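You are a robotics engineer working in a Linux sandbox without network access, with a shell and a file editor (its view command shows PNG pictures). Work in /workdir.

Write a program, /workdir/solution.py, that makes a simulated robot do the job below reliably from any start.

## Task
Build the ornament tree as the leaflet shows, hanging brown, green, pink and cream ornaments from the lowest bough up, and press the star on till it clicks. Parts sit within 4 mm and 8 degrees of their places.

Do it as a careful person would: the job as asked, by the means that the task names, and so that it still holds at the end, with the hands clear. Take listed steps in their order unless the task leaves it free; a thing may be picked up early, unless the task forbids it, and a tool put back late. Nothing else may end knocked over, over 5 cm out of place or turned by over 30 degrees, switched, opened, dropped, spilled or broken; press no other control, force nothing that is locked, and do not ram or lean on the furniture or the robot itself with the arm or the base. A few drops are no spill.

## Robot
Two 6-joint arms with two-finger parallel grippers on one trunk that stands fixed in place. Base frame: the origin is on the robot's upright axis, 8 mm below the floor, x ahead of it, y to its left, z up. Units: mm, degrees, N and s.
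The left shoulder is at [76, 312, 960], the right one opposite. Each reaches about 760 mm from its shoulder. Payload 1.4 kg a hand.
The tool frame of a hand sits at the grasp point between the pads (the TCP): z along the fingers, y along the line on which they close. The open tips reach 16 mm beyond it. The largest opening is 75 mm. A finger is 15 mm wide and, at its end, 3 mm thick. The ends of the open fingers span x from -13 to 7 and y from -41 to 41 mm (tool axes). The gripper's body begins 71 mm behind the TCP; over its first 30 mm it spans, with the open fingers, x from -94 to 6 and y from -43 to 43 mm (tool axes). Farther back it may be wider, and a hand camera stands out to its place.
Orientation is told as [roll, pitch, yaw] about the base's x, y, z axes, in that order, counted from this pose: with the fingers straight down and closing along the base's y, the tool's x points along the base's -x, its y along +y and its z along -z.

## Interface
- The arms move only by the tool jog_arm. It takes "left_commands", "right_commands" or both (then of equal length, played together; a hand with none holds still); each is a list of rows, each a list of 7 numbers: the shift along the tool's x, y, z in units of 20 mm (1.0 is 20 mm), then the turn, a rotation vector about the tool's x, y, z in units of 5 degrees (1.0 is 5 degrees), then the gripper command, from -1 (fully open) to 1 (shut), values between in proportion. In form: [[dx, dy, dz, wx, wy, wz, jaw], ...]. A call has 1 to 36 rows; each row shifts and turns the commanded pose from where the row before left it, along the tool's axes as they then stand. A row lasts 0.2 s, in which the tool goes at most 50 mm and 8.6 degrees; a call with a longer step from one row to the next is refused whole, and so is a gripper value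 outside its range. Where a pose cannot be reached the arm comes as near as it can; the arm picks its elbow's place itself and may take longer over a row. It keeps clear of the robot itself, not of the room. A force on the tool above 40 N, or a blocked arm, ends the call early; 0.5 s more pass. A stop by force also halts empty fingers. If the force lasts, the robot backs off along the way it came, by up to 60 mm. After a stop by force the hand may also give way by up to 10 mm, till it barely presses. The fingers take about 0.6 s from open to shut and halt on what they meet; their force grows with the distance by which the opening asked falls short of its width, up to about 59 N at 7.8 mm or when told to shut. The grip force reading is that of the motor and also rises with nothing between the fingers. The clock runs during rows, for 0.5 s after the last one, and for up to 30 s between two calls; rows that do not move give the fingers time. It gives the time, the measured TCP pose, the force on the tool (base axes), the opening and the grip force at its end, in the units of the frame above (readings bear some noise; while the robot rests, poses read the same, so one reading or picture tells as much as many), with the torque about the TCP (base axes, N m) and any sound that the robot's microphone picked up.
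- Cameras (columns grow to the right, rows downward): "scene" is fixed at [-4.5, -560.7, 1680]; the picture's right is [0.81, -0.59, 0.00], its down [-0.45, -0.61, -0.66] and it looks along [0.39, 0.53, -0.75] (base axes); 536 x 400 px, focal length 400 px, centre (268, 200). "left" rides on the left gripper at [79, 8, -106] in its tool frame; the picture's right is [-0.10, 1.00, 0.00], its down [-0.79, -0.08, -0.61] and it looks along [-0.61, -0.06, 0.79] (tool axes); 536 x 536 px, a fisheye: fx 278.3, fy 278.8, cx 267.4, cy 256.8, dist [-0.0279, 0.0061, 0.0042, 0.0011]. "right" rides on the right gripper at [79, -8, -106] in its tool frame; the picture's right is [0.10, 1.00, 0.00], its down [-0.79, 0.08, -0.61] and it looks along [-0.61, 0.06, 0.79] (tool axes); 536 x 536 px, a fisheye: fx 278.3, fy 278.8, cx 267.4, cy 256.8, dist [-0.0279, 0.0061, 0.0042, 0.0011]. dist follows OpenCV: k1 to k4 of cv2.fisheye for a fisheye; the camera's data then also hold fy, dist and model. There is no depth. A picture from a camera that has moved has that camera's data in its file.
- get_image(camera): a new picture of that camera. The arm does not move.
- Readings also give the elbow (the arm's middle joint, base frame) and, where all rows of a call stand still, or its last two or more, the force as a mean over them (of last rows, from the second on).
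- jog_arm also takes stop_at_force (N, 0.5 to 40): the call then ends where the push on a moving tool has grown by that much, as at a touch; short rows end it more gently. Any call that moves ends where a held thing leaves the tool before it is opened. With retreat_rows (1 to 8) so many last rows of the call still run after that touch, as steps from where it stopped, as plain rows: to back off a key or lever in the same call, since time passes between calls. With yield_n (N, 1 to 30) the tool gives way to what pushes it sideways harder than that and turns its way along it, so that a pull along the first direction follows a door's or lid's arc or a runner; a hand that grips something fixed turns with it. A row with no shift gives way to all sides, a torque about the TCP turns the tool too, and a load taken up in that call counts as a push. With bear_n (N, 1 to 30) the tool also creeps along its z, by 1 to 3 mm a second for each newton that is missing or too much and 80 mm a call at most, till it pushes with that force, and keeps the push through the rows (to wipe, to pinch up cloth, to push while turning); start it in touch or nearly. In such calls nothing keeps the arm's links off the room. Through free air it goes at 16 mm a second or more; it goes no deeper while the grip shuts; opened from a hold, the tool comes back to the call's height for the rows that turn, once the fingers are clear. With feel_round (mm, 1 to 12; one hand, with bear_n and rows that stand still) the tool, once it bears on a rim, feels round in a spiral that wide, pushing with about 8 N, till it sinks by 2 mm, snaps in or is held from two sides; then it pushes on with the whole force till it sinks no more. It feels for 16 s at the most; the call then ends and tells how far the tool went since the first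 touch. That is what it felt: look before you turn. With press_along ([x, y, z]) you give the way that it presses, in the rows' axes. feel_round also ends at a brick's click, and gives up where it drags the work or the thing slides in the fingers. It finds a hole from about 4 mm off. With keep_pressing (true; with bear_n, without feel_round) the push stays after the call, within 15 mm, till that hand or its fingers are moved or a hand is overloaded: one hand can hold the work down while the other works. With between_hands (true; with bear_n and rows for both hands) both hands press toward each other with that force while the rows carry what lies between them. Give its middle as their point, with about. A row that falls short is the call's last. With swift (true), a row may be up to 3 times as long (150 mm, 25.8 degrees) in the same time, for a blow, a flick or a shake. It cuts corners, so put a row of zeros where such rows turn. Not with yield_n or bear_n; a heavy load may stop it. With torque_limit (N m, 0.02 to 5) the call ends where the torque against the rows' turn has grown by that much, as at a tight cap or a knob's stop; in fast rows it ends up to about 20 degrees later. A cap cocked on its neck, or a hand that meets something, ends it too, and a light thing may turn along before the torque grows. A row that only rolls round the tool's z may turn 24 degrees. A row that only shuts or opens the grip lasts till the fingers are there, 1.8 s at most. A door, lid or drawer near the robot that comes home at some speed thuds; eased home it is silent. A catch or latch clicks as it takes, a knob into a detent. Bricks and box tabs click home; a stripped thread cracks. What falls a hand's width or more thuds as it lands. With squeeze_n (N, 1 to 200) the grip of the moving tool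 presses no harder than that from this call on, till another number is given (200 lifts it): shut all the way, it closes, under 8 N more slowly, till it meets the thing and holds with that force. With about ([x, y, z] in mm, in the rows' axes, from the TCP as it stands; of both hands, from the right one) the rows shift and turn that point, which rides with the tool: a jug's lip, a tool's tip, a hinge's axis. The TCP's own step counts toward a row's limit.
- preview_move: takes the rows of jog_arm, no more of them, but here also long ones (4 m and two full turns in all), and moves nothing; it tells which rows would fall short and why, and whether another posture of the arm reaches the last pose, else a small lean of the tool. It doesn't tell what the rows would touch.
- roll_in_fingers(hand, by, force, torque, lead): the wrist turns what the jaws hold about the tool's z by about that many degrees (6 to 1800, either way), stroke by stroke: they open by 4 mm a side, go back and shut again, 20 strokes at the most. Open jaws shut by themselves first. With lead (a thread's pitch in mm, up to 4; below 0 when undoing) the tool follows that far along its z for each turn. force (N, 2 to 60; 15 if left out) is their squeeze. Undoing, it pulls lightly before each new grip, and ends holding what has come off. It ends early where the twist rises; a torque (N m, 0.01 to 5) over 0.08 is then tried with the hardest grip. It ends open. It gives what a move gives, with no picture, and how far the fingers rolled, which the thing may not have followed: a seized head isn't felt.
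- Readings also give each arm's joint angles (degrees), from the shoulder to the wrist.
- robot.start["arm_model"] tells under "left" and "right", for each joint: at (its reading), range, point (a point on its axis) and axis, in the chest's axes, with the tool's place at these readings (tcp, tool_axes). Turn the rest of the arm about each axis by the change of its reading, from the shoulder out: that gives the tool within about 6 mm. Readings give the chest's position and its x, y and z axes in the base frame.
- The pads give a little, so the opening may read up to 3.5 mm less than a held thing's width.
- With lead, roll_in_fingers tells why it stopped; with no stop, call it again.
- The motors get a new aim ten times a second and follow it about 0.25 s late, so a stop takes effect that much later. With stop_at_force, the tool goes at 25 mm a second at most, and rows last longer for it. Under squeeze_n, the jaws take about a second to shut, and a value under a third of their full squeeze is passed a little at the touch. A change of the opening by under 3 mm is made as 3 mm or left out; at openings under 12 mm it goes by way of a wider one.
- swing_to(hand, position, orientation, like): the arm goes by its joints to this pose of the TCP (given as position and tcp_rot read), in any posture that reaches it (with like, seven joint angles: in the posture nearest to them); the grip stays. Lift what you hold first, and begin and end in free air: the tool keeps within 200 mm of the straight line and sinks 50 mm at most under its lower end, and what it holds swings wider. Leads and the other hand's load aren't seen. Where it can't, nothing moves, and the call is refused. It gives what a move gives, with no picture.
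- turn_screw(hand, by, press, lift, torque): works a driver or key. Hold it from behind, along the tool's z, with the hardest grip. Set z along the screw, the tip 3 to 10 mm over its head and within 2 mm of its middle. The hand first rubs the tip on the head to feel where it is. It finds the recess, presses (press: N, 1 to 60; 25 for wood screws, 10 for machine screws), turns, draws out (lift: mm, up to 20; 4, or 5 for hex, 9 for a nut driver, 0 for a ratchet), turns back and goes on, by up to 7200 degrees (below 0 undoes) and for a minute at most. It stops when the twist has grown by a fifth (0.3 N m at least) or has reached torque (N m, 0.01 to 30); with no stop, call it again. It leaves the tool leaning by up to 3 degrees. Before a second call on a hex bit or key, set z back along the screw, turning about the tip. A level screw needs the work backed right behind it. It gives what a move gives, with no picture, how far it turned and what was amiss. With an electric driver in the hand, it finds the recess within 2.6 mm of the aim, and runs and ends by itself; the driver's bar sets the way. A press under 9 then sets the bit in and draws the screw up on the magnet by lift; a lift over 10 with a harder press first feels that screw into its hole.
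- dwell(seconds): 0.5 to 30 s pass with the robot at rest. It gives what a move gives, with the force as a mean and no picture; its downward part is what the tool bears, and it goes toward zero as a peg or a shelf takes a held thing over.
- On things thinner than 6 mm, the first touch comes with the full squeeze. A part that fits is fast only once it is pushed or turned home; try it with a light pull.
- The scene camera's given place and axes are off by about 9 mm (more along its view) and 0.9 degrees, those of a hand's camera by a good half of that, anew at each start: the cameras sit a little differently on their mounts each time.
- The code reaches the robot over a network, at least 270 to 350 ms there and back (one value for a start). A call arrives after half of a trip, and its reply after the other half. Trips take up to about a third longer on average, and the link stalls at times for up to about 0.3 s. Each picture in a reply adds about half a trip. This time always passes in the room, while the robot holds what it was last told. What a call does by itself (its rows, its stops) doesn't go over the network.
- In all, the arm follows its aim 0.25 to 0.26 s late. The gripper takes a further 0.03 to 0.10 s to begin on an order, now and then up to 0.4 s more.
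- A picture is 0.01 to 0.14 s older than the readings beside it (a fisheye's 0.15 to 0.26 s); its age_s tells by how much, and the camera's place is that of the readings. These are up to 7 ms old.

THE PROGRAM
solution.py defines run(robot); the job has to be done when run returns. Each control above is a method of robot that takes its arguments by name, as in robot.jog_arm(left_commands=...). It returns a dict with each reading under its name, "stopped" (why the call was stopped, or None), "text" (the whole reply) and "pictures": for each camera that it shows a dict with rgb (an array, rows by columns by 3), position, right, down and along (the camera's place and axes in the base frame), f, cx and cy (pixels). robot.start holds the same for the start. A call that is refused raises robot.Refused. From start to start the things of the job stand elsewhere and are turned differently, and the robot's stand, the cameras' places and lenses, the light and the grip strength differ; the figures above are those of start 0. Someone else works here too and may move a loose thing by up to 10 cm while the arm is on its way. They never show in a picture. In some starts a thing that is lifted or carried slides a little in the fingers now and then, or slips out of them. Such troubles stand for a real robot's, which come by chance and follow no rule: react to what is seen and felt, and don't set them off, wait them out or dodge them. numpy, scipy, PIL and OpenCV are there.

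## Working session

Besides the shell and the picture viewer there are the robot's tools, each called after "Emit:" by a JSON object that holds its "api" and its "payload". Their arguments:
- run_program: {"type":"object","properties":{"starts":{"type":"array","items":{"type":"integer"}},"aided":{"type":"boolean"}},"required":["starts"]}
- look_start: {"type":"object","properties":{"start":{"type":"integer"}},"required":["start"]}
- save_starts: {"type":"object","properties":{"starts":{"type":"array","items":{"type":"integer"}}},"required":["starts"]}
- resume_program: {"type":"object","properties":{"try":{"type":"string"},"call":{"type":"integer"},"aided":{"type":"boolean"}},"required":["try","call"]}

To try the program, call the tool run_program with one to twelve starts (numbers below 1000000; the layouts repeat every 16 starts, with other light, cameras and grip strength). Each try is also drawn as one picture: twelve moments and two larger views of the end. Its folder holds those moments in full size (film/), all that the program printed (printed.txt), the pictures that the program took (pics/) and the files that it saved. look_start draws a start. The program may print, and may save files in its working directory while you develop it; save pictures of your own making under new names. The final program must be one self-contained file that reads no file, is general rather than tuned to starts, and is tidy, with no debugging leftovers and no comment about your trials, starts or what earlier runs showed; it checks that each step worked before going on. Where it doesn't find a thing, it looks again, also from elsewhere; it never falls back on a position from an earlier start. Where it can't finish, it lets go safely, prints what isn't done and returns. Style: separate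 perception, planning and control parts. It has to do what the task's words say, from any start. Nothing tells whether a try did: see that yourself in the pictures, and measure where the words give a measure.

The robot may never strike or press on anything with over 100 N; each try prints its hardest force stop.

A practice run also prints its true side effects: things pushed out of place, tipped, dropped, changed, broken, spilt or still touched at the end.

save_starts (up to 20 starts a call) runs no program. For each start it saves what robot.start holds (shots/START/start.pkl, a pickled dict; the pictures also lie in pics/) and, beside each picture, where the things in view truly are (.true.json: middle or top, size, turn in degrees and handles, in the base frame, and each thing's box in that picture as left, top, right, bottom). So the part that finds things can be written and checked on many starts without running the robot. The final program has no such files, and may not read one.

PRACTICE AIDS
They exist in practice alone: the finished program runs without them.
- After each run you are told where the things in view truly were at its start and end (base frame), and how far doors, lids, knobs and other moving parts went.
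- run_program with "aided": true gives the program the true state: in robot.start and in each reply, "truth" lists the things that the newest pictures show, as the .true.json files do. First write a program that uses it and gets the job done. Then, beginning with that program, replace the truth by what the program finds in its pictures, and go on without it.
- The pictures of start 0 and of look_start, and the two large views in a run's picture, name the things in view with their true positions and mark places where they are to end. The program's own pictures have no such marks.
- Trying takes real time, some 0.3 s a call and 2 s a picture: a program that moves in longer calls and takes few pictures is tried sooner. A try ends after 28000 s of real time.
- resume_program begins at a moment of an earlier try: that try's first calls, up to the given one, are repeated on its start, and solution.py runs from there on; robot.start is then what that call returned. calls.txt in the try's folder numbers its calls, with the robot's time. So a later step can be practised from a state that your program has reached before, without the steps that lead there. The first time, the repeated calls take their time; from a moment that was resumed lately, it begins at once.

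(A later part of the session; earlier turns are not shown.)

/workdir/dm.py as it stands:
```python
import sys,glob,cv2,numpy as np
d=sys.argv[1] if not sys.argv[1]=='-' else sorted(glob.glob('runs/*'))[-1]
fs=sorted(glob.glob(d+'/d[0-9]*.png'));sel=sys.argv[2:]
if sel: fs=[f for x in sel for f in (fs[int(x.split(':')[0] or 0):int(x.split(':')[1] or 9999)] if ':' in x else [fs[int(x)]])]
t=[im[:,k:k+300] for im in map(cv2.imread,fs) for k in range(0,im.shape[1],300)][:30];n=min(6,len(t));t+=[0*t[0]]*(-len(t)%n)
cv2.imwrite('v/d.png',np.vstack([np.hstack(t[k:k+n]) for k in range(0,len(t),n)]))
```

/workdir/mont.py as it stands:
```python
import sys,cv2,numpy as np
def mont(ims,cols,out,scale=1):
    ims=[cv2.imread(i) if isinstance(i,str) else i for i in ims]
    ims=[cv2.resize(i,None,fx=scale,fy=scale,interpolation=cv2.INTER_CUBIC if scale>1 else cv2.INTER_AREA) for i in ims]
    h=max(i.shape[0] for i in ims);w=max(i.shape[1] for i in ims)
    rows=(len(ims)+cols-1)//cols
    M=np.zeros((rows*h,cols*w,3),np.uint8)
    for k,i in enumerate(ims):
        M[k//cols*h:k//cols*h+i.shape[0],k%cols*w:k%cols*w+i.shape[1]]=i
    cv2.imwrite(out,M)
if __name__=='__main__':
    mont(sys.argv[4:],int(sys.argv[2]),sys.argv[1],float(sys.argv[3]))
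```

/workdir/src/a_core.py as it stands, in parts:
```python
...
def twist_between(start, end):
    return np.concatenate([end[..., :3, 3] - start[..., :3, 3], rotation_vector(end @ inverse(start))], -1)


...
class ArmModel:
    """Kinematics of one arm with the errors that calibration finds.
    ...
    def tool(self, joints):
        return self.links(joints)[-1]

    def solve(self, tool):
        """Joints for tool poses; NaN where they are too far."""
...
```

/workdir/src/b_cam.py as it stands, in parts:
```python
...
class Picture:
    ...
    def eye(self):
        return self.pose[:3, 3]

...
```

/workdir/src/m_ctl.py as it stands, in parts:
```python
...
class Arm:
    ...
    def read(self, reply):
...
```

Emit:
{"api": "run_program", "payload": {"starts": [5,15], "aided": true}}

```text
start 5: the program ran to its end; ended at 177 s after 80 calls; force stops 0; side effects: fir trunk is still touched; picture: runs/011_start5/film.png
truly, at the start (base frame, mm): ornament tree stand middle [397.0, 195.0, 872.0], turned -174.0 degrees; turned trunk middle [209.0, -298.0, 760.0], turned 168.0 degrees; longest fir bough middle [522.0, 454.0, 777.0], turned -98.0 degrees; little brown paper ball middle [293.0, 8.0, 800.0], turned 116.0 degrees; little brown paper ball middle [258.0, -174.0, 800.0], turned -167.0 degrees; trunk bead middle [317.0, -217.0, 779.0], turned -101.0 degrees; long fir bough middle [460.0, 463.0, 777.0], turned -98.0 degrees; little green paper ball middle [349.0, -45.0, 800.0], turned -101.0 degrees; little green paper ball middle [334.0, -123.0, 800.0], turned -101.0 degrees; trunk bead middle [381.0, -229.0, 779.0], turned -101.0 degrees; short fir bough middle [398.0, 472.0, 777.0], turned -98.0 degrees; little pink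 paper drop middle [422.0, -59.0, 800.0], turned -101.0 degrees; little pink paper drop middle [406.0, -137.0, 800.0], turned -101.0 degrees; trunk bead middle [445.0, -242.0, 779.0], turned -101.0 degrees; shortest fir bough middle [344.0, 536.0, 777.0], turned -98.0 degrees; little cream paper drop middle [495.0, -73.0, 800.0], turned -101.0 degrees
truly, at the end (base frame, mm): ornament tree stand middle [397.0, 195.0, 872.0], turned -174.0 degrees; turned trunk middle [401.0, 194.0, 1041.0], turned 14.0 degrees; longest fir bough middle [522.0, 454.0, 777.0], turned -98.0 degrees; little brown paper ball middle [258.0, -174.0, 800.0], turned -167.0 degrees; trunk bead middle [317.0, -217.0, 779.0], turned -101.0 degrees; long fir bough middle [460.0, 463.0, 777.0], turned -98.0 degrees; little green paper ball middle [349.0, -45.0, 800.0], turned -101.0 degrees; little green paper ball middle [334.0, -123.0, 800.0], turned -101.0 degrees; trunk bead middle [381.0, -229.0, 779.0], turned -101.0 degrees; short fir bough middle [398.0, 472.0, 777.0], turned -98.0 degrees; little pink paper drop middle [422.0, -59.0, 800.0], turned -101.0 degrees; little pink paper drop middle [406.0, -137.0, 800.0], turned -101.0 degrees; trunk bead middle [445.0, -242.0, 779.0], turned -101.0 degrees; shortest fir bough middle [344.0, 536.0, 777.0], turned -98.0 degrees; little cream paper drop middle [495.0, -73.0, 800.0], turned -101.0 degrees; little cream paper drop middle [479.0, -152.0, 800.0], turned -101.0 degrees

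start 15: the program ran to its end; ended at 479 s after 237 calls; force stops 1, the hardest at 42 N; side effects: fir bough0 is still touched; picture: runs/011_start15/film.png
truly, at the start (base frame, mm): ornament tree stand middle [469.0, 167.0, 871.0], turned -170.0 degrees; turned trunk middle [221.0, -338.0, 759.0], turned -32.0 degrees; longest fir bough middle [509.0, 432.0, 776.0], turned -102.0 degrees; little brown paper ball middle [255.0, -230.0, 799.0], turned 64.0 degrees; little brown paper ball middle [256.0, -141.0, 799.0], turned -100.0 degrees; trunk bead middle [315.0, -247.0, 778.0], turned -100.0 degrees; long fir bough middle [448.0, 445.0, 776.0], turned -102.0 degrees; little green paper ball middle [365.0, 26.0, 761.0], turned 165.0 degrees; little green paper ball middle [329.0, -153.0, 799.0], turned -100.0 degrees; trunk bead middle [380.0, -258.0, 778.0], turned -100.0 degrees; short fir bough middle [386.0, 458.0, 776.0], turned -102.0 degrees; little pink paper drop middle [415.0, -86.0, 799.0], turned -100.0 degrees; little pink paper drop middle [402.0, -165.0, 799.0], turned -100.0 degrees; trunk bead middle [444.0, -269.0, 778.0], turned -100.0 degrees; shortest fir bough middle [336.0, 525.0, 776.0], turned -102.0 degrees; little cream paper drop middle [488.0, -99.0, 799.0], turned -100.0 degrees
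truly, at the end (base frame, mm): ornament tree stand middle [469.0, 167.0, 871.0], turned -171.0 degrees; turned trunk middle [469.0, 167.0, 797.0], turned -81.0 degrees; longest fir bough middle [469.0, 167.0, 1021.0], turned 9.0 degrees; little brown paper ball middle [255.0, -230.0, 799.0], turned 64.0 degrees; little brown paper ball middle [256.0, -141.0, 799.0], turned -100.0 degrees; trunk bead middle [315.0, -247.0, 778.0], turned -100.0 degrees; long fir bough middle [448.0, 445.0, 776.0], turned -102.0 degrees; little green paper ball middle [365.0, 26.0, 761.0], turned 165.0 degrees; little green paper ball middle [329.0, -153.0, 799.0], turned -100.0 degrees; trunk bead middle [380.0, -258.0, 778.0], turned -100.0 degrees; short fir bough middle [386.0, 458.0, 776.0], turned -102.0 degrees; little pink paper drop middle [402.0, -165.0, 799.0], turned -100.0 degrees; trunk bead middle [444.0, -269.0, 778.0], turned -100.0 degrees; shortest fir bough middle [336.0, 525.0, 776.0], turned -102.0 degrees; little cream paper drop middle [488.0, -99.0, 799.0], turned -100.0 degrees; little cream paper drop middle [475.0, -177.0, 799.0], turned -100.0 degrees
```

```bash
cd /workdir; grep -v '^  [0-9]' runs/011_start5/log.txt | cut -c1-200 | head -120
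```

```text
shot 0 square_up 0.92 wood0.92 walnut0.93
   rivals [0.92 0.9  0.73 0.92] [-1.2  1.2 -1.6  0.  -0.3 -1.9]
yaw error -2.021350401831711
===== trunk 22.7 2
shot 1 examine 0.82 walnut0.81 hole0.86
   rivals [0.66 0.82 0.83 0.83 0.69 0.82] [ 1.5  2.5  0.1  6.8 48.2  4.4]
PICK right -3.3653508347496204 [-4.59  0.96 -4.29] [-0.2  -0.98  0.  ] [ 0.98 -0.2   0.03] [34.66]
shot 2 take 0.89 walnut0.90
   rivals [0.89] [ 0.9  0.   0.4 -0.1  0.  -0.3]
!!51 r n6  [ 222.2 -291.9  768.5] lead [0. 0. 0. 0. 0. 0.] F [ 0. -0.  1.] w 46.1 right hand out of reach, approached as far as the arm can: row 6 (row 6: the arm would meet the robot's body; short by
SETBACK the right arm was held up on its way
TRUE [397.0, 195.0, 872.0] -174.0 [([-188.0, -493.0, -112.0], -18, 95), ([-80.0, -412.0, -93.0], -17, 0), ([-16.0, -424.0, -93.0], -17, 0), ([48.0, -437.0, -93.0], -17, 0)]
===== trunk 22.7 6
shot 3 examine 0.84 walnut0.83 hole0.86
   rivals [0.84 0.75 0.75 0.84 0.69 0.76] [ 0.   0.8 -0.2  0.2  0.1  0.3]
PICK right -3.4924740757584365 [ -6.03   1.28 -11.96] [-0.21 -0.98  0.  ] [ 0.93 -0.2  -0.32] [36.25]
shot 4 take 0.91 walnut0.92
   rivals [0.91] [ 0.8 -1.1  0.6 -0.1  0.  -0.4]
!!76 r n6  [ 222.7 -283.5  810.6] lead [0. 0. 0. 0. 0. 0.] F [ 0. -0.  2.] w 46.1 right hand out of reach, approached as far as the arm can: row 1 (row 1: the arm would meet the robot's body; short by
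SETBACK the right arm was held up on its way
TRUE [397.0, 195.0, 872.0] -174.0 [([-188.0, -493.0, -112.0], -18, 95), ([-80.0, -412.0, -93.0], -17, 0), ([-16.0, -424.0, -93.0], -17, 0), ([48.0, -437.0, -93.0], -17, 0)]
===== trunk 22.7 10
shot 5 examine 0.82 walnut0.83
   rivals [0.83 0.82 0.82 0.82 0.82 0.82] [ 0.3 -0.1  0.4  0.4 -1.2 -0.2]
PICK right -3.343054593725538 [-4.59  0.96 -4.29] [-0.2  -0.98  0.  ] [ 0.98 -0.2   0.03] [34.66]
shot 6 take 0.90 walnut0.92
   rivals [0.91] [ 0.4 -0.8  0.2 -0.2  0.  -0.4]
!!100 r n6  [ 220.7 -292.2  807.5] lead [0. 0. 0. 0. 0. 0.] F [-0.  0.  1.] w 46.1 right hand out of reach, approached as far as the arm can: row 1 (row 1: the arm would meet the robot's body; short b
SETBACK the right arm was held up on its way
TRUE [397.0, 195.0, 872.0] -174.0 [([-188.0, -493.0, -112.0], -18, 95), ([-80.0, -412.0, -93.0], -17, 0), ([-16.0, -424.0, -93.0], -17, 0), ([48.0, -437.0, -93.0], -17, 0)]
===== trunk 22.7 14
shot 7 examine 0.84 walnut0.85
   rivals [0.84 0.84 0.84 0.84 0.85 0.84] [ -0.9  -0.4  -0.6  -8.1 -44.9  -3.8]
PICK right -3.0970212047158463 [-2.85  5.3  -6.78] [-0.88 -0.47  0.  ] [ 0.47 -0.87  0.17] [34.92]
shot 8 take 0.88 walnut0.90
   rivals [0.89] [ 0.7  0.2  0.  -0.  -0.  -0.4]
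shot 9 fit_load 0.86 walnut0.87
   inhand [-1.8 -0.2  0.6 -0.5 -0.  -0.5]
PASS -2.2035076900215924 [ 2.86  0.95 16.44] [ 0.32 -0.95  0.  ] [-0.79 -0.26 -0.55] [31.69]
shot 10 fit_load 0.61 walnut0.61
   inhand [-0.  -0.   0.3  5.5 -0.7  1.1]
   rivals [0.77 0.78 0.77] [-1.1 -0.9 -1.8  0.8  0.6 32.2]
shot 11 fit_load 0.76 walnut0.77 | 0.91 wood0.93 walnut0.86
   inhand [  0.4   0.1  -0.1 -27.3   1.  -16.7]
HOVER [  1.9    5.04   2.35  -0.68  -1.48 -30.08]
   rivals [0.84 0.83 0.83] [-0.7 -0.7  0.4 -0.5 -1.5  1. ]
shot 12 fit_load 0.82 walnut0.83 | 0.92 wood0.92 walnut0.90
   inhand [-0.1  0.1 -0.1 -0.4 -0.9 -0.7]
HOVER [ 1.32 -1.71  0.18  0.33  0.36  0.2 ]
shot 13 fit_load 0.83 walnut0.84 | 0.91 wood0.91 walnut0.89
   inhand [-0.  -0.   0.1 -0.1 -0.1 -0.1]
HOVER [ 0.45 -0.93 -0.4   0.27  0.53  1.1 ]
shot 14 fit_load 0.81 walnut0.83 hole0.68 | 0.93 wood0.93 walnut0.89
   inhand [ 0.6  0.  -1.1 -1.2  8.2 -0.8]
ENTRY [ 5.86 -0.91 -2.91  0.68  6.45  0.75]
SETBACK the trunk did not go onto the post
TRUE [397.0, 195.0, 872.0] -174.0 [([4.0, -1.0, 169.0], 8, 6), ([-80.0, -412.0, -93.0], -17, 0), ([-16.0, -424.0, -93.0], -17, 0), ([48.0, -437.0, -93.0], -17, 0)]
```

```bash
cd /workdir && tail -22 runs/011_start5/log.txt | grep '^  [0-9]'| cut -c1-150; grep '!!' runs/011_start5/log.txt | head -1;  cut -c1-170 runs/011_start15/log.txt | grep -v 'rivals\|TRUE' | sed -n '30,135p'; python3 dm.py runs/011_start5 0 1 8:
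```

```text
  159 l n10  [ 399.8  205.5 1061.1] lead [ 0.7  0.5  1.2 -0.1 -0.5 -0.3] F [ 2. -0.  2.] w 30.7 
  165 r n27  [ 417.8  128.  1135.9] lead [ 2.2 -0.9  0.4  0.2  0.1 -0.3] F [-3. -2. -1.] w 48.6 
  168 l n2  [ 400.8  203.7 1061.1] lead [ 1.   0.6  1.4  0.2 -0.2  0.1] F [-1. -0.  2.] w 30.7 
  170 l n3  [ 401.7  203.  1052.2] lead [ 0.6  0.3  0.8 -0.1 -0.3  0.4] F [0. 1. 1.] w 30.7 
  172 l n4  [ 401.5  203.  1037.7] lead [ 0.4 -0.   0.8 -0.4 -0.4  0.5] F [0. 0. 1.] w 30.7 
  174 l n6  [ 406.1  202.4 1031. ] lead [-4.4  0.8 -6.4  0.2  1.5  0.3] F [-0. -1.  6.] w 30.7 
  177 l n4  [ 406.2  202.4 1057.8] lead [ 0.5  0.3  2.1  0.  -0.2  0.1] F [-1. -0. -2.] w 30.7 
!!51 r n6  [ 222.2 -291.9  768.5] lead [0. 0. 0. 0. 0. 0.] F [ 0. -0.  1.] w 46.1 right hand out of reach, approached as far as the arm can: row 6 (row 6: the arm would meet the robot's body; short by 4.0 mm and 0.0 degrees)
   inhand [ 0.4 -0.1 -0.3  0.3  0.6 -0.1]
  74 l n6  [403.1 -69.  918.7] lead [-1.3 -0.2 -0.4 -0.4  0.  -0.1] F [-2.  2.  2.] w 42.0 
  75 l n1  [404.9 -69.3 918.2] lead [-2.5 -0.4 -0.7 -0.2 -0.1  0. ] F [-2.  1.  1.] w 42.0 
  76 l n1  [402.8 -69.8 916.8] lead [-1.7  0.   0.4 -0.  -0.3  0.1] F [ 2. -1. -1.] w 42.0 
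  78 l n1 {'squeeze_n': 30} [402.9 -69.9 917.1] lead [-1.8  0.1  0.1 -0.  -0.2  0.1] F [ 1. -0. -0.] w 29.2 
  80 r n1  [377.9 -98.5 911.4] lead [ 0.1 -0.5  1.5  0.4  0.1  0.1] F [-2. -1.  0.] w 48.8 
  82 r n6  [ 372.8 -132.6  938. ] lead [ 0.6 -1.3  2.9  0.2 -0.4  0.1] F [ 0. -0. -1.] w 48.8 
  87 l n19  [ 460.6  168.4 1062.8] lead [ 0.   1.6  0.3 -0.  -0.2 -0.1] F [ 1. -0. -1.] w 29.2 
  93 r n25  [ 471.5  115.7 1123. ] lead [-1.1 -0.3 -0.5  0.2 -0.1 -0.1] F [-4. -2. -2.] w 48.8 
shot 5 fit_load 0.88 walnut0.89 | 0.89 wood0.87 walnut0.94
   inhand [ 0.7 -0.5  0.2 -0.4 -0.6 -2.6]
HOVER [ 2.73  1.77  1.3   2.25  0.29 -0.39]
  96 l n2  [ 463.3  170.4 1064.5] lead [ 0.2  1.3 -0.1  0.1 -0.2  0.1] F [-2.  1. -1.] w 29.2 
shot 6 fit_load 0.88 walnut0.89 | 0.88 wood0.86 walnut0.92
   inhand [-0.  -0.   0.   0.2 -0.1  0.1]
HOVER [ 0.61 -0.01 -0.26  0.15  0.51  0.83]
  99 l n3  [ 463.3  170.9 1053.9] lead [ 0.5  0.8  1.2 -0.2 -0.3  0.1] F [-1.  1. -0.] w 29.2 
  100 l n1  [ 464.4  171.2 1055.7] lead [-0.3  0.1  0.8 -0.3 -0.3  0.1] F [ 1. -2.  1.] w 29.2 
  101 l n1  [ 462.6  169.7 1054.7] lead [ 0.7  0.8  1.3 -0.4 -0.4  0.2] F [ 2. -2.  1.] w 29.2 
  103 l n4  [ 464.6  169.3 1042.7] lead [-0.2  1.9 -0.2 -0.4 -0.5  0.2] F [0. 0. 1.] w 29.2 
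  105 l n7  [ 467.6  170.3 1034.9] lead [-3.2  0.8 -6.6  0.2  1.4 -0.3] F [1. 0. 3.] w 29.2 
shot 7 fit_load 0.86 walnut0.87 hole0.75 | 0.91 wood0.90 walnut0.93
   inhand [ 0.6  0.1 -1.3 -1.3  5.3  0.4]
ENTRY [ 4.8  -1.66 -2.76  1.17  3.36  1.81]
  108 l n4  [ 468.   170.7 1062.7] lead [ 0.4  0.4  1.5 -0.1 -0.2 -0. ] F [ 1. -0. -1.] w 29.2 
SETBACK the trunk did not go onto the post
===== trunk 108.2 9
  110 l n3  [ 463.1  171.6 1064.4] lead [-0.2  0.8  2.8  0.  -0.4 -0.1] F [ 2. -1.  0.] w 29.2 
  113 r n6  [ 418.3   69.9 1137.7] lead [-1.  -0.7  1.4 -0.2 -0.1  0. ] F [2. 1. 2.] w 48.8 
shot 8 fit_load 0.82 walnut0.83 | 0.93 wood0.95 walnut0.89
   inhand [ 0.1  0.  -0.  30.3 -0.3 12. ]
HOVER [ 0.52 -0.12  0.22  0.09 -0.52 33.38]
  121 r n30  [ 214.3 -431.9 1101.8] lead [ 0.6 -0.   1.8  0.2 -0.3 -0.1] F [1. 0. 2.] w 48.8 
  124 l n11  [ 465.2  172.3 1066.7] lead [-1.7 -0.1  0.7  0.1 -0.3  0.1] F [-2.  3. -2.] w 29.2 
  130 r n22  [ 521.    99.5 1045.6] lead [-0.9  0.4  0.8  0.2 -0.   0.1] F [-3. -1. -1.] w 48.8 
shot 9 fit_load 0.83 walnut0.84 | 0.90 wood0.92 walnut0.86
   inhand [-0.  -0.   0.  -1.7 -0.3 -0.6]
HOVER [-2.36 -2.96 -3.11 -0.09  0.32 -2.01]
  133 l n2  [ 462.3  169.3 1063.2] lead [-1.2 -0.   1.2 -0.2 -0.3 -0. ] F [ 2. -0.  1.] w 29.2 
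shot 10 fit_load 0.78 walnut0.79 | 0.88 wood0.90 walnut0.85
   inhand [-0.   0.   0.  -0.1 -0.1 -0.1]
HOVER [ 1.24  0.5   0.41 -0.37  0.65 -0.41]
  136 l n3  [ 463.1  169.8 1056.4] lead [-1.  -0.2 -0.7 -0.2 -0.1 -0.1] F [-1. -1.  0.] w 29.2 
  137 l n1  [ 461.7  169.8 1053.5] lead [ 0.6 -0.3  0.4 -0.4 -0.  -0.1] F [ 0. -0.  1.] w 29.2 
  138 l n1  [ 463.5  169.2 1055.3] lead [ 0.4  0.3 -0.4  0.  -0.1  0. ] F [-2.  1. -2.] w 29.2 
  140 l n4  [ 463.7  170.2 1039.4] lead [-0.  -0.2  0.8  0.1 -0.2 -0. ] F [0. 1. 0.] w 29.2 
  142 l n6  [ 468.4  170.9 1035.5] lead [-4.7 -1.1 -9.6  0.4  2.1 -0.8] F [-1.  0.  6.] w 29.2 
shot 11 fit_load 0.73 walnut0.74 | 0.91 wood0.91 walnut0.90
   inhand [ 0.6  0.3 -1.8 -0.2  6.9  0.8]
ENTRY [ 5.78  0.83 -2.46 -2.29  4.55  0.41]
  145 l n4  [ 470.4  171.7 1062.9] lead [-1.6 -0.5  0.3 -0.2 -0.3 -0.1] F [-0.  1. -1.] w 29.2 
SETBACK the trunk did not go onto the post
===== trunk 145.0 10
shot 12 fit_load 0.82 walnut0.84
   inhand [-0.1 -0.   0.1  0.1 -0.1  0. ]
PASS -3.399783938238733 [-0.37  0.74 -3.1 ] [0.89 0.45 0.  ] [ 0.18 -0.37  0.91] [34.2]
  155 r n22  [ 214.9 -430.  1102.5] lead [ 0.1 -0.9  0.6 -0.1 -0.1  0.1] F [1. 0. 1.] w 48.8 
  163 l n32  [416.7 -52.5 932.4] lead [-2.2 -1.9 -1.  -0.3  0.3 -0. ] F [-0.  0.  1.] w 29.2 
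  164 r n1  [ 214.9 -430.  1102.5] lead [ 0.1 -0.9  0.6 -0.1 -0.1  0.1] F [ 0.  0. -0.] w 44.9 
  168 r n17  [ 389.2 -117.5  943.7] lead [ 0.7  0.9  0.2  0.2 -0.1  0.1] F [ 2. -0. -0.] w 44.9 
shot 13 fit_load 0.75 walnut0.87 hole0.25
   inhand [ 0.2 -0.1 -0.3 -5.5  0.4 -1.2]
  172 r n7  [404.3 -73.4 930.9] lead [ 0.5 -1.3  0.   0.1 -0.1 -0. ] F [ 3.  0. -1.] w 44.9 
  173 r n1  [405.  -75.4 930.6] lead [-0.4 -1.5  0.3 -0.1 -0.2  0. ] F [ 1.  0. -0.] w 44.9 
  174 r n1  [403.7 -75.6 929.6] lead [-0.  -1.5  1.5 -0.2 -0.4  0.1] F [ 2.  0. -1.] w 44.9 
  176 r n1 {'squeeze_n': 30} [403.1 -75.5 929.9] lead [ 0.6 -1.6  1.2  0.1 -0.3  0. ] F [0. 1. 1.] w 33.3 
  177 l n1  [416.6 -52.6 932.7] lead [-2.  -1.8 -1.3 -0.1  0.2 -0.1] F [-0.  0. -0.] w 43.3 
  179 l n6  [402.6 -24.2 965.1] lead [-0.6 -0.2 -0.1  0.2 -0.  -0.3] F [ 5. -2.  1.] w 43.3 
shot 14 fit_load 0.73 walnut0.87 hole0.45
   inhand [-1.1 -0.2 -1.8 -5.6 -0.3 14.5]
PASS -2.0904576244201345 [ 4.65  0.64 16.32] [ 0.14 -0.99  0.  ] [-0.85 -0.12 -0.52] [31.84]
  183 r n11  [461.4 -62.  912.7] lead [ 2.2  0.3 -0.4  0.1 -0.3  0.4] F [-2. -1. -1.] w 33.3 
  184 l n1  [402.7 -24.2 964.9] lead [-0.7 -0.2  0.1  0.2 -0.  -0.3] F [ 1. -1. -0.] w 43.3 
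  187 l n10  [437.2 -10.  930.2] lead [-2.7 -1.1 -0.9 -0.1 -0.1 -0.2] F [-0.  1.  2.] w 43.3 
shot 15 fit_load 0.80 walnut0.85 hole0.61
   inhand [ 0.6  0.3 -0.9 -2.9 -0.2  5.1]
  191 l n7  [461.7 -40.3 918.3] lead [-0.5 -0.9 -1.3  0.1  0.3  0. ] F [-2.  1.  1.] w 43.3 
  192 l n1  [464.6 -41.3 917.9] lead [-1.2  0.4 -1.3  0.2  0.1 -0. ] F [ 0.  0. -3.] w 43.3 
  193 l n1  [464.5 -40.6 916.8] lead [-1.8  0.9 -0.2  0.2 -0.2 -0.1] F [ 1. -1. -1.] w 43.3 
  195 l n1 {'squeeze_n': 30} [463.9 -39.9 917.5] lead [-1.2  0.2 -0.9  0.1  0.  -0.1] F [-0. -0.  1.] w 30.6 
  196 r n1  [461.5 -61.7 913. ] lead [ 2.1  0.  -0.7  0.2 -0.2  0.1] F [-2.  0.  0.] w 47.3 
  198 r n6  [ 455.5 -105.4  927. ] lead [ 1.2  0.1  2.4  0.2 -0.4  0.1] F [ 0.  1. -1.] w 47.3 
  203 l n20  [ 460.1  169.4 1057.2] lead [-0.9  0.6  1.8  0.4 -0.1  0.2] F [-1.  2. -1.] w 30.6 
  209 r n21  [ 522.8  116.9 1080.2] lead [ 0.9 -0.3 -0.1  0.1 -0.4 -0.1] F [3. 2. 1.] w 47.3 
shot 16 fit_load 0.81 walnut0.82 | 0.88 wood0.90 walnut0.86
   inhand [  1.3  -0.2  -0.1 -24.    0.2 -14.8]
HOVER [  0.98   1.52   0.08   0.48  -0.34 -28.72]
  214 l n14  [ 461.2  170.4 1058.1] lead [-1.   1.   1.   0.3  0.1 -0.1] F [-1.  1. -1.] w 30.6 
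  216 r n4  [ 513.    83.4 1078.4] lead [ 0.7 -0.4 -0.1  0.2  0.2  0.2] F [2. 2. 1.] w 47.3 
shot 17 fit_load 0.74 walnut0.80 hole0.14 | 0.91 wood0.92 walnut0.89
   inhand [ 0.   0.  -0.  -0.7  0.1 -0.5]
HOVER [-0.38  0.43 -0.79 -0.08  0.11 -0.05]
  219 l n2  [ 461.3  171.4 1057.4] lead [-1.5  0.4  0.9  0.2  0.1 -0.3] F [-2.  0. -0.] w 30.6 
shot 18 fit_load 0.76 walnut0.81 hole0.14 | 0.92 wood0.93 walnut0.91
   inhand [-0.  -0.   0.   1.  -0.1  0.6]
HOVER [ 0.77  0.29  0.76 -0.    0.58  1.74]
  222 l n3  [ 460.7  171.1 1049.1] lead [-0.4  1.1  1.  -0.1 -0.1  0.2] F [-1.  1.  0.] w 30.6 
  223 l n1  [ 461.3  171.8 1049. ] lead [ 0.2  1.   1.2 -0.2 -0.4  0.4] F [-2.  1. -0.] w 30.6 
  224 l n4  [ 461.9  173.1 1036.3] lead [ 0.2 -0.4  0.1 -0.2 -0.6  0.2] F [-0. -0.  1.] w 30.6 
  227 l n7  [ 466.9  172.8 1030.4] lead [-4.7 -0.2 -8.2  0.4  1.6 -0.2] F [-3. -0.  5.] w 30.4 
shot 19 fit_load 0.77 walnut0.80 hole0.47 | 0.95 wood0.96 walnut0.92
   inhand [ 0.2  0.1 -0.8  1.6  6.   0.7]
ENTRY [ 4.73  1.28 -0.81  0.09  3.67 -1.33]
  230 l n4  [ 467.4  172.6 1057.1] lead [-0.3  1.2  2.4  0.2 -0.2  0.2] F [-0.  0. -1.] w 30.4 
SETBACK the trunk did not go onto the post
===== trunk 229.9 17
```

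View /workdir/v/d.png

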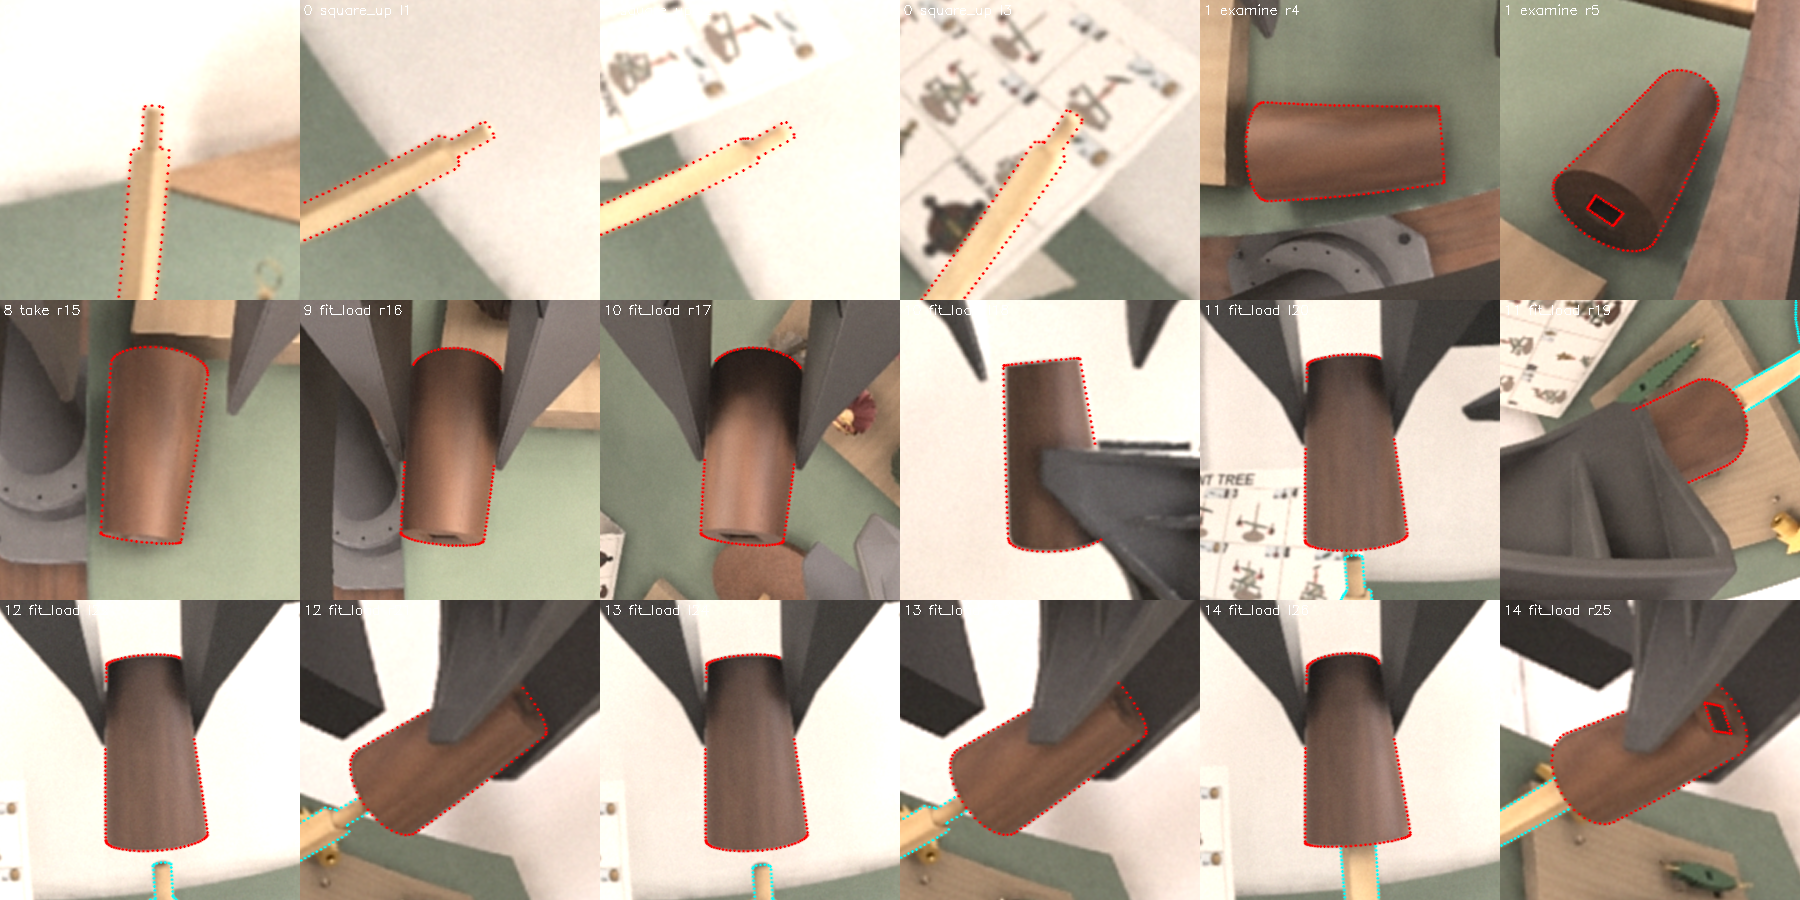

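```bash
cd /workdir && cat > t4.py <<'EOF'
exec(open('dev.py').read())
X=[];Y=[]
for f in glob.glob('runs/011*/jogs.pkl'):
    for h,aim,st,F,Tq in pickle.load(open(f,'rb')):
        m=ArmModel(h);q=m.solve(st);dq=m.solve(aim)-q
        if abs(dq).max()<1e-6 or np.isnan(dq).any(): continue
        J=twist_between(st,m.tool(q+0.01*np.eye(6)))/0.01
        tau=-(np.degrees(J[:,:3])/1000@F+J[:,3:]@Tq);X.append(dq);Y.append(tau)
X,Y=np.array(X),np.array(Y);print(len(X))
for j in range(6):
    k=np.polyfit(X[:,j],Y[:,j],1);i=np.argsort(-abs(X[:,j]))[:6];print(j,k,np.corrcoef(X[:,j],Y[:,j])[0,1].round(2),X[:,j].std().round(2),(Y[:,j]-np.polyval(k,X[:,j])).std().round(2),X[i,j],Y[i,j])
EOF
python3 t4.py; cut -c1-170 runs/011_start15/log.txt | grep -v 'rivals\|^  [0-9]* r' | sed -n '/229.9/,$p' | cut -c1-130| head -120; grep TRUE runs/011_start15/log.txt | cut -c1-70; python3 dm.py runs/011_start15 22:
```

```text
192
0 [ 0.24 -0.01] 0.13 0.23 0.4 [ 1.05 -0.94 -0.9  -0.83  0.6   0.54] [ 0.06  0.06 -0.16 -0.19  0.07 -0.06]
1 [0.15 0.1 ] 0.12 0.48 0.62 [-3.63 -3.42 -2.51 -2.   -0.92 -0.9 ] [ 0.24 -0.18 -0.53 -0.7  -0.58  0.41]
2 [ 0.07 -0.02] 0.06 0.63 0.77 [4.22 4.14 2.23 1.93 1.78 1.57] [ 0.44 -0.02 -1.02 -1.08 -1.79  0.27]
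3 [ 0.12 -0.01] 0.2 0.73 0.45 [-3.9  -3.79 -3.24 -3.18 -2.46 -2.4 ] [-1.34 -0.82  0.13  0.13 -0.64 -0.3 ]
4 [ 0.01 -0.02] 0.01 0.41 0.18 [-1.89 -1.81 -1.79  1.3  -1.19  1.17] [-0.06 -0.73  0.2  -0.06 -0.17  0.16]
5 [0. 0.] 0.01 0.33 0.08 [ 1.53  1.19  1.17 -1.03  0.96  0.79] [-0.08  0.06 -0.03 -0.02 -0.03 -0.15]
===== trunk 229.9 17
  232 l n3  [ 461.3  171.8 1057.9] lead [-0.2  1.   3.7  0.1 -0.5 -0.1] F [ 2. -1.  0.] w 30.4 
shot 20 fit_load 0.82 walnut0.83 | 0.93 wood0.95 walnut0.88
   inhand [  0.1  -0.   -0.2 -28.2   1.3 -12.5]
HOVER [ -0.38   1.81   0.6   -0.82  -1.29 -31.51]
  239 l n10  [ 460.9  174.7 1059.9] lead [-0.1 -0.1  2.3  0.  -0.7 -0.4] F [ 2. -0.  1.] w 30.4 
shot 21 fit_load 0.82 walnut0.82 hole0.84 | 0.95 wood0.95 walnut0.94
   inhand [  0.1   0.   -0.1 -27.5   0.7 -11.9]
HOVER [-0.2  -3.98 -1.41 -0.09 -0.82 60.39]
  252 l n15  [ 460.   170.8 1060.1] lead [ 0.5 -0.2  0.6 -0.  -0.4  0.2] F [0. 2. 1.] w 30.4 
shot 22 fit_load 0.73 walnut0.74 | 0.94 wood0.94 walnut0.93
   inhand [-0.1 -0.   0.2 27.1 -0.7 11.7]
HOVER [  1.1    2.61  -2.68   0.24   0.87 -61.8 ]
  263 l n18  [ 463.   172.8 1055.9] lead [-1.4  0.5  2.  -0.1 -0.1 -0.2] F [-2. -0. -0.] w 30.4 
shot 23 fit_load 0.81 walnut0.80 hole0.82 | 0.94 wood0.94 walnut0.94
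   inhand [  0.    0.1   0.  -27.4   0.5 -12.3]
HOVER [-2.37 -2.35  2.32 -0.06 -0.15 60.06]
  271 l n15  [ 460.3  171.3 1058.5] lead [-1.  -0.4  1.7 -0.1 -0.3  0.1] F [-2.  2. -0.] w 30.4 
shot 24 fit_load 0.75 walnut0.76 | 0.88 wood0.90 walnut0.85
   inhand [ 0.1 -0.1 -0.   0.   0.2  0.3]
HOVER [ 0.   -2.54 -0.18 -0.11 -0.54  0.12]
  276 l n2  [ 460.3  168.2 1058.7] lead [-1.1  0.2  1.4  0.1 -0.4  0.1] F [-2.  2. -2.] w 30.4 
shot 25 fit_load 0.75 walnut0.75 | 0.90 wood0.92 walnut0.85
   inhand [-0.   0.   0.   0.5 -0.1  0.2]
HOVER [ 0.31  0.   -1.21  0.24  0.26  0.65]
  278 l n3  [ 460.3  168.4 1048.1] lead [-0.9  0.   1.8  0.  -0.2  0.1] F [-2.  4. -2.] w 30.4 
  280 l n4  [ 460.9  169.5 1034.5] lead [-1.4 -1.3  1.8 -0.  -0.   0. ] F [-1.  0.  1.] w 30.4 
  282 l n6  [ 460.1  168.7 1022.2] lead [-0.5 -0.5  0.1  0.   0.1  0.1] F [2. 0. 2.] w 30.4 
shot 26 fit_load 0.71 walnut0.74 hole0.07 | 0.91 wood0.93 walnut0.86
   inhand [ 0.   0.  -0.  -0.5  0.1 -0.2]
ENTRY [-0.26 -0.17 -9.61  0.15 -0.18  0.8 ]
  290 l n28  [461.  169.6 811.2] lead [-2.8 -1.2 -3.5 -0.7  1.1 -1.2] F [-10.   1.  10.] w 30.3 
SEAT [ 1.91  1.15  4.35  0.74 -1.29  1.26]
  292 l n1  [461.6 167.9 807.8] lead [-3.4  0.5 -0.3  0.2  0.3  0. ] F [-1.  0.  3.] w 44.3 
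  294 l n6  [425.  154.9 825.3] lead [-3.  -1.7  1.9 -0.2  0.1  0.3] F [ 2. -0. -1.] w 44.3 
TRUE [469.0, 167.0, 871.0] -170.0 [([0.0, -1.0, -74.0], 2, 0), ([-154.0, -414.0, -93.0], -20, 0), ([-89.0, -425.0, -93.0], -20, 0)
===== longest bough 293.7 21
  303 l n36  [ 508.1  228.4 1046.7] lead [-3.   1.9 -1.4 -0.1  0.3  0.1] F [-4.  1. -2.] w 44.3 
  308 l n24  [499.6 471.3 832. ] lead [-2.6  1.2  1.7 -0.   0.2  0.3] F [-2. -1.  0.] w 44.3 
  312 l n9  [498.5 529.4 817.5] lead [-4.   1.   2.4 -0.  -0.3  0.2] F [-1. -2. -0.] w 44.3 
shot 27 examine 0.73 fir0.69 hole0.93 wire0.68
PICK left -3.350713991032054 [44.08  0.    5.32] [ 0. -1.  0.] [-0.77 -0.   -0.64] [21.78]
  316 l n1  [498.5 529.  817.7] lead [-4.   1.4  2.2  0.2 -0.1  0.2] F [ 0. -1.  1.] w 34.3 
  324 l n36  [494.7 393.8 823.3] lead [-2.2  1.8  2.7  0.3 -0.1  0.5] F [-0. -0.  1.] w 34.3 
shot 28 take 0.64 fir0.60 wire0.88
  327 l n6  [497.3 393.4 782.8] lead [-3.9  0.2  0.5  0.2  0.2  0.1] F [-2.  0.  1.] w 34.3 
  328 l n1  [495.4 391.7 780.5] lead [-3.7  0.3  0.7  0.1  0.1 -0. ] F [ 1. -1.  1.] w 34.3 
  330 l n1 {'squeeze_n': 45} [494.2 391.4 779.5] lead [-2.5  0.6  1.8  0.  -0.  -0.2] F [1. 0. 0.] w 23.7 
  332 l n7  [492.4 390.5 822.4] lead [-1.6  1.   2.6  0.3 -0.   0.1] F [ 1.  0. -2.] w 23.7 
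  340 l n32  [ 420.5  162.2 1022.9] lead [-0.4  1.7  1.6  0.2 -0.2  0.2] F [-2.  0. -2.] w 23.7 
shot 29 fit_load 0.48 fir0.41 wire0.65 hole0.67 | 0.85 wood0.93 walnut0.77
   inhand [-2.9 -1.  -0.8  3.3 -0.6 -1.1]
HOVER [ 0.77  0.83 -2.5   2.75  0.96  2.67]
  345 l n2  [ 421.7  163.7 1020.5] lead [-0.8  0.9  1.6 -0.   0.3  0.3] F [-0.  2. -1.] w 23.7 
shot 30 fit_load 0.50 fir0.44 wire0.61 hole0.71 | 0.85 wood0.93 walnut0.78
   inhand [-0.  -0.1  0.4 -0.4  0.1  0.3]
HOVER [-0.37 -3.49  0.48 -0.81  0.52  1.1 ]
  348 l n3  [ 421.5  161.  1012.5] lead [-1.2  0.1  1.   0.2 -0.   0.3] F [ 0. -0.  1.] w 23.7 
  349 l n1  [ 421.2  159.8 1011.9] lead [-1.2  0.4  1.   0.4 -0.3  0.3] F [-0.  0.  1.] w 23.7 
  350 l n4  [421.6 159.7 998.2] lead [-1.5  0.9  0.7 -0.  -0.4  0.1] F [-0.  1.  1.] w 23.7 
  352 l n6  [422.3 160.8 987.9] lead [-2.3 -0.2 -2.9 -0.2  0.2 -0.2] F [-3. -1.  4.] w 23.5 
shot 31 fit_load 0.42 fir0.42 wire0.24 hole0.71 | 0.79 wood0.84 walnut0.76
   inhand [-2.8  2.7  2.3 -3.8 -3.4  1.7]
SETBACK the longest bough and the tree are not both to be seen
TRUE [469.0, 167.0, 872.0] -170.0 [([0.0, -1.0, 119.0], 3, 10)]
===== longest bough 352.5 25
  364 l n13  [ 416.3  159.  1017.1] lead [-0.5 -0.8  3.   0.3 -0.4 -0.3] F [ 1. -0.  0.] w 23.5 
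shot 32 fit_load 0.65 fir0.56 wire0.90 hole0.75 | 0.86 wood0.88 walnut0.83
   inhand [-0.7 -2.3 -3.8  3.4 -6.8 -2.4]
HOVER [5.49 1.17 7.32 3.04 6.95 0.96]
  373 l n3  [ 423.4  158.5 1025.4] lead [-2.   0.9  2.  -0.1  0.   0. ] F [-2.  1. -3.] w 23.5 
shot 33 fit_load 0.64 fir0.56 wire0.90 hole0.69 | 0.85 wood0.88 walnut0.82
   inhand [ 0.1 -0.  -0.5 -0.2 -0.   0.2]
HOVER [-0.66  4.24 -1.57 -0.85  0.58  0.16]
  376 l n3  [ 421.8  163.3 1015.7] lead [-1.3  0.3  1.1 -0.  -0.1  0. ] F [-4.  0. -2.] w 23.5 
  377 l n1  [ 422.8  162.9 1015.7] lead [-1.6  0.1  0.2  0.2 -0.4 -0. ] F [-3.  2. -3.] w 23.5 
  379 l n4  [ 422.8  161.8 1000.3] lead [-1.8  0.9  0.6  0.4 -0.2  0.1] F [ 0. -0.  1.] w 23.5 
  381 l n6  [421.9 162.6 988.7] lead [-0.9  0.1 -1.8  0.4 -0.   0. ] F [-2. -1.  7.] w 23.4 
shot 34 fit_load 0.75 fir0.75 wire0.86 hole0.47 | 0.83 wood0.87 walnut0.81
   inhand [ -4.2   0.6  -7.   -1.9 -13.5   0.4]
ENTRY [ -1.25  -1.35  -8.69   4.17 -12.88   1.31]
!!391 l n20  [457.7 161.  981.8] lead [0. 0. 0. 0. 0. 0.] F [-4. -0.  6.] w 23.4 stops so far: 1, the hardest at 42 N stopped in r
SETBACK the left arm was held up on its way
TRUE [485.0, 166.0, 878.0] -170.0 [([14.0, 0.0, 120.0], 4, 10)]
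===== longest bough 390.6 26
shot 35 fit_load 0.11 fir0.14 wire0.00
   inhand [ 0.  0.  0. -0. -0. -0.]
PASS -2.410368082274509 [-29.99   0.     2.56] [0. 1. 0.] [ 0.93  0.   -0.36] [23.92]
!!400 l n32  [389.9  95.7 894.5] lead [17.  -3.7  7.3 -0.6 -3.6  0.2] F [-2.  1. -1.] w 23.3 stops so far: 1, the hardest at 42 N
!!401 r n1  [ 216.  -431.5 1100.1] lead [ 0.2 -0.8  1.1 -0.  -0.1  0.1] F [-1. -0. -0.] w 34.6 stops so far: 1, the hardest at 42 
!!407 r n24  [365.5 -16.2 907.3] lead [-0.3 -1.1  1.8  0.  -0.  -0. ] F [-0.  0. -4.] w 34.6 stops so far: 1, the hardest at 42 N
shot 36 fit_load 0.38 fir0.39 wire0.31
   inhand [ 0.  0.  0. -0. -0. -0.]
!!411 r n7  [370.7  13.  893. ] lead [ 1.1 -0.4  0.7  0.4 -0.1  0.3] F [-1. -2.  1.] w 34.6 stops so far: 1, the hardest at 42 N
!!412 r n1  [372.7  13.4 892. ] lead [ 0.6 -0.1  0.6  0.2 -0.2  0.5] F [-2. -1.  0.] w 34.6 stops so far: 1, the hardest at 42 N
!!414 r n1 {'squeeze_n': 45} [373.9  13.8 892.5] lead [-0.5 -0.5  0.1 -0.   0.2  0.4] F [ 0. -1.  2.] w 25.0 stops so far: 1, the 
!!415 l n1  [390.3  95.9 894.2] lead [16.6 -3.9  7.6 -0.6 -3.4  0.5] F [-1.  1. -0.] w 37.3 stops so far: 1, the hardest at 42 N
!!417 l n6  [372.9 120.9 925.6] lead [13.1 -2.5  7.6 -0.4 -3.2  0.6] F [-0. -1. -1.] w 37.3 stops so far: 1, the hardest at 42 N
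!!423 l n25  [ 236.8  432.5 1115.6] lead [-1.  -3.9 -5.2 -0.5 -3.3  0.8] F [ 0.  1. -0.] w 37.3 stops so far: 1, the hardest at 42
!!431 r n36  [ 436.7  152.6 1036.1] lead [ 0.5 -0.3 -1.   0.1 -0.2 -0.2] F [2. 5. 2.] w 25.0 stops so far: 1, the hardest at 42 N
!!432 r n3  [ 435.7  166.7 1016.8] lead [ 0.2 -0.6  1.5  0.  -0.  -0. ] F [-1. -3. -1.] w 25.0 stops so far: 1, the hardest at 42 
!!437 l n18  [ 494.1  174.2 1077.9] lead [ 3.1 -1.7 11.8 -0.5 -3.6  0.5] F [-3.  0. -2.] w 37.3 stops so far: 1, the hardest at 42
shot 37 fit_load 0.49 fir0.39 wire0.82 hole0.91 | 0.90 wood0.90 walnut0.87
   inhand [-4.1  0.7  1.  -0.3 -7.7  2.2]
HOVER [-2.14 -5.79  2.26 -3.6   6.9  -0.97]
!!440 r n3  [ 434.   160.3 1019.7] lead [-0.3 -0.   0.9  0.  -0.1 -0.1] F [-2. -3. -1.] w 25.0 stops so far: 1, the hardest at 42 
shot 38 fit_load 0.47 fir0.37 wire0.80 hole0.92 | 0.83 wood0.88 walnut0.69
   inhand [-1.3  0.1 -1.2 -0.4 -0.9  0.3]
HOVER [ 2.47 -1.76 -2.23 -0.14  0.59 -0.7 ]
!!443 r n3  [ 436.3  160.  1007.5] lead [-0.1 -1.3  1.9 -0.  -0.1 -0.1] F [-2. -4. -1.] w 25.0 stops so far: 1, the hardest at 42 
!!444 r n1  [ 436.6  159.  1007.2] lead [-0.1 -1.5  3.2  0.  -0.1  0. ] F [2. 4. 0.] w 25.0 stops so far: 1, the hardest at 42 N
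!!445 r n1  [ 436.4  158.2 1009.6] lead [ 0.  -0.9  2.1  0.1 -0.2  0. ] F [-3. -6. -3.] w 25.0 stops so far: 1, the hardest at 42 
!!447 r n4  [436.2 158.5 993.6] lead [ 0.4 -0.6  2.9  0.  -0.3 -0. ] F [1. 3. 1.] w 25.0 stops so far: 1, the hardest at 42 N
!!449 r n6  [439.  160.4 989.8] lead [-2.4 -2.4 -7.3 -1.   1.1  0.7] F [-1.  3.  6.] w 25.0 stops so far: 1, the hardest at 42 N
shot 39 fit_load 0.51 fir0.42 wire0.85 hole0.85 | 0.84 wood0.90 walnut0.73
   inhand [-0.3 -0.6  0.5  0.8 -0.1 -0.5]
ENTRY [-0.03  0.93 -1.13  0.53 -2.54 -1.11]
!!452 r n4  [ 439.6  159.2 1018.3] lead [-0.5  0.3  1.6  0.1 -0.3 -0. ] F [-3. -5. -2.] w 25.0 stops so far: 1, the hardest at 42 
SETBACK the longest bough did not go onto the post
TRUE [469.0, 166.0, 871.0] -171.0 [([4.0, 0.0, 147.0], 0, 1)]
TRUE [469.0, 167.0, 871.0] -170.0 [([2.0, -1.0, 171.0], -1, 3), ([-154
TRUE [469.0, 167.0, 871.0] -170.0 [([5.0, -1.0, 171.0], 28, 5), ([-154
TRUE [469.0, 167.0, 871.0] -170.0 [([5.0, 1.0, 171.0], -26, 5), ([-154
TRUE [469.0, 167.0, 871.0] -170.0 [([0.0, -1.0, -74.0], 2, 0), ([-154.
TRUE [469.0, 167.0, 872.0] -170.0 [([0.0, -1.0, 119.0], 3, 10)]
TRUE [485.0, 166.0, 878.0] -170.0 [([14.0, 0.0, 120.0], 4, 10)]
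TRUE [469.0, 166.0, 871.0] -171.0 [([4.0, 0.0, 147.0], 0, 1)]
TRUE [469.0, 167.0, 871.0] -171.0 [([0.0, 0.0, 150.0], 0, 2)]
```

```bash
cd /workdir
sed -i "s/for h,aim,st,F,Tq in pickle.load(open(f,'rb')):/for h,aim,st,F,Tq in pickle.load(open(f,'rb'))[:112]:/" t4.py; python3 t4.py; grep -m1 'stopped in r' runs/011_start15/log.txt | cut -c100-; tail -14 runs/011_start15/log.txt | cut -c1-100; python3 dm.py runs/011_start15 21 23 27:35 38:
```

```text
158
0 [ 0.31 -0.01] 0.19 0.22 0.36 [ 1.05 -0.9   0.6   0.54 -0.48 -0.45] [ 0.06 -0.16  0.07 -0.06 -0.77 -0.38]
1 [0.19 0.12] 0.1 0.26 0.5 [-0.92 -0.9  -0.86 -0.78 -0.73 -0.68] [-0.58  0.41 -0.58  0.41 -0.22  0.69]
2 [0.05 0.04] 0.03 0.42 0.64 [1.93 1.57 1.23 1.17 1.12 1.1 ] [-1.08  0.27 -0.89  0.21  0.74  0.55]
3 [0.14 0.01] 0.18 0.47 0.35 [ 1.92  1.64 -1.45  1.16 -1.11  1.04] [ 0.58  0.08 -0.91  1.01  0.05  0.51]
4 [ 0.03 -0.02] 0.05 0.32 0.17 [-1.81  1.3  -1.01  0.74 -0.65 -0.63] [-0.73 -0.06 -0.3  -0.07  0.1   0.12]
5 [0.01 0.01] 0.05 0.3 0.07 [ 1.17 -1.03  0.96 -0.76 -0.74 -0.62] [-0.03 -0.02 -0.03  0.04 -0.06 -0.08]
he hardest at 42 N stopped in row 9 (left hand): the force on the tool passed its limit at 42 N (the readings are from after the stop); the commanded pose is now the measured one
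!!467 r n2  [ 436.4  159.6 1016.1] lead [-0.4 -0.5  3.4 -0.1 -0.2  0.1] F [3. 2. 0.] w 25.0 stops so
shot 41 fit_load 0.48 fir0.37 wire0.83 hole0.88 | 0.77 wood0.85 walnut0.44
   inhand [-1.3 -0.2  1.1  0.2  0.   0.1]
HOVER [-2.72  1.6   1.55  0.42 -0.21  0.21]
!!470 r n3  [ 433.1  161.4 1008. ] lead [ 0.3 -0.4  4.   0.4 -0.3  0.2] F [4. 7. 1.] w 25.0 stops so
!!471 r n1  [ 433.7  161.2 1008.4] lead [ 0.3 -0.2  4.3  0.3 -0.2  0.3] F [-2. -4. -3.] w 25.0 stops
!!473 r n4  [434.1 161.9 996.5] lead [-0.1 -0.7  2.4  0.2 -0.   0.4] F [1. 2. 1.] w 25.0 stops so fa
!!475 r n7  [435.9 161.5 989.3] lead [-1.9 -0.2 -4.4 -0.4  1.   0.9] F [-1. -0.  3.] w 25.0 stops so
shot 42 fit_load 0.50 fir0.41 wire0.83 hole0.87 | 0.83 wood0.92 walnut0.62
   inhand [ 0.3  0.  -0.8  0.6 -0.3 -1.4]
ENTRY [-0.22  1.84 -1.53 -0.61 -2.22 -0.37]
!!478 r n4  [ 435.4  161.4 1020.6] lead [ 0.7 -0.2  1.   0.1  0.3  0.1] F [-3. -4. -2.] w 25.0 stops
SETBACK the longest bough did not go onto the post
TRUE [469.0, 167.0, 871.0] -171.0 [([0.0, 0.0, 150.0], 0, 2)]
```

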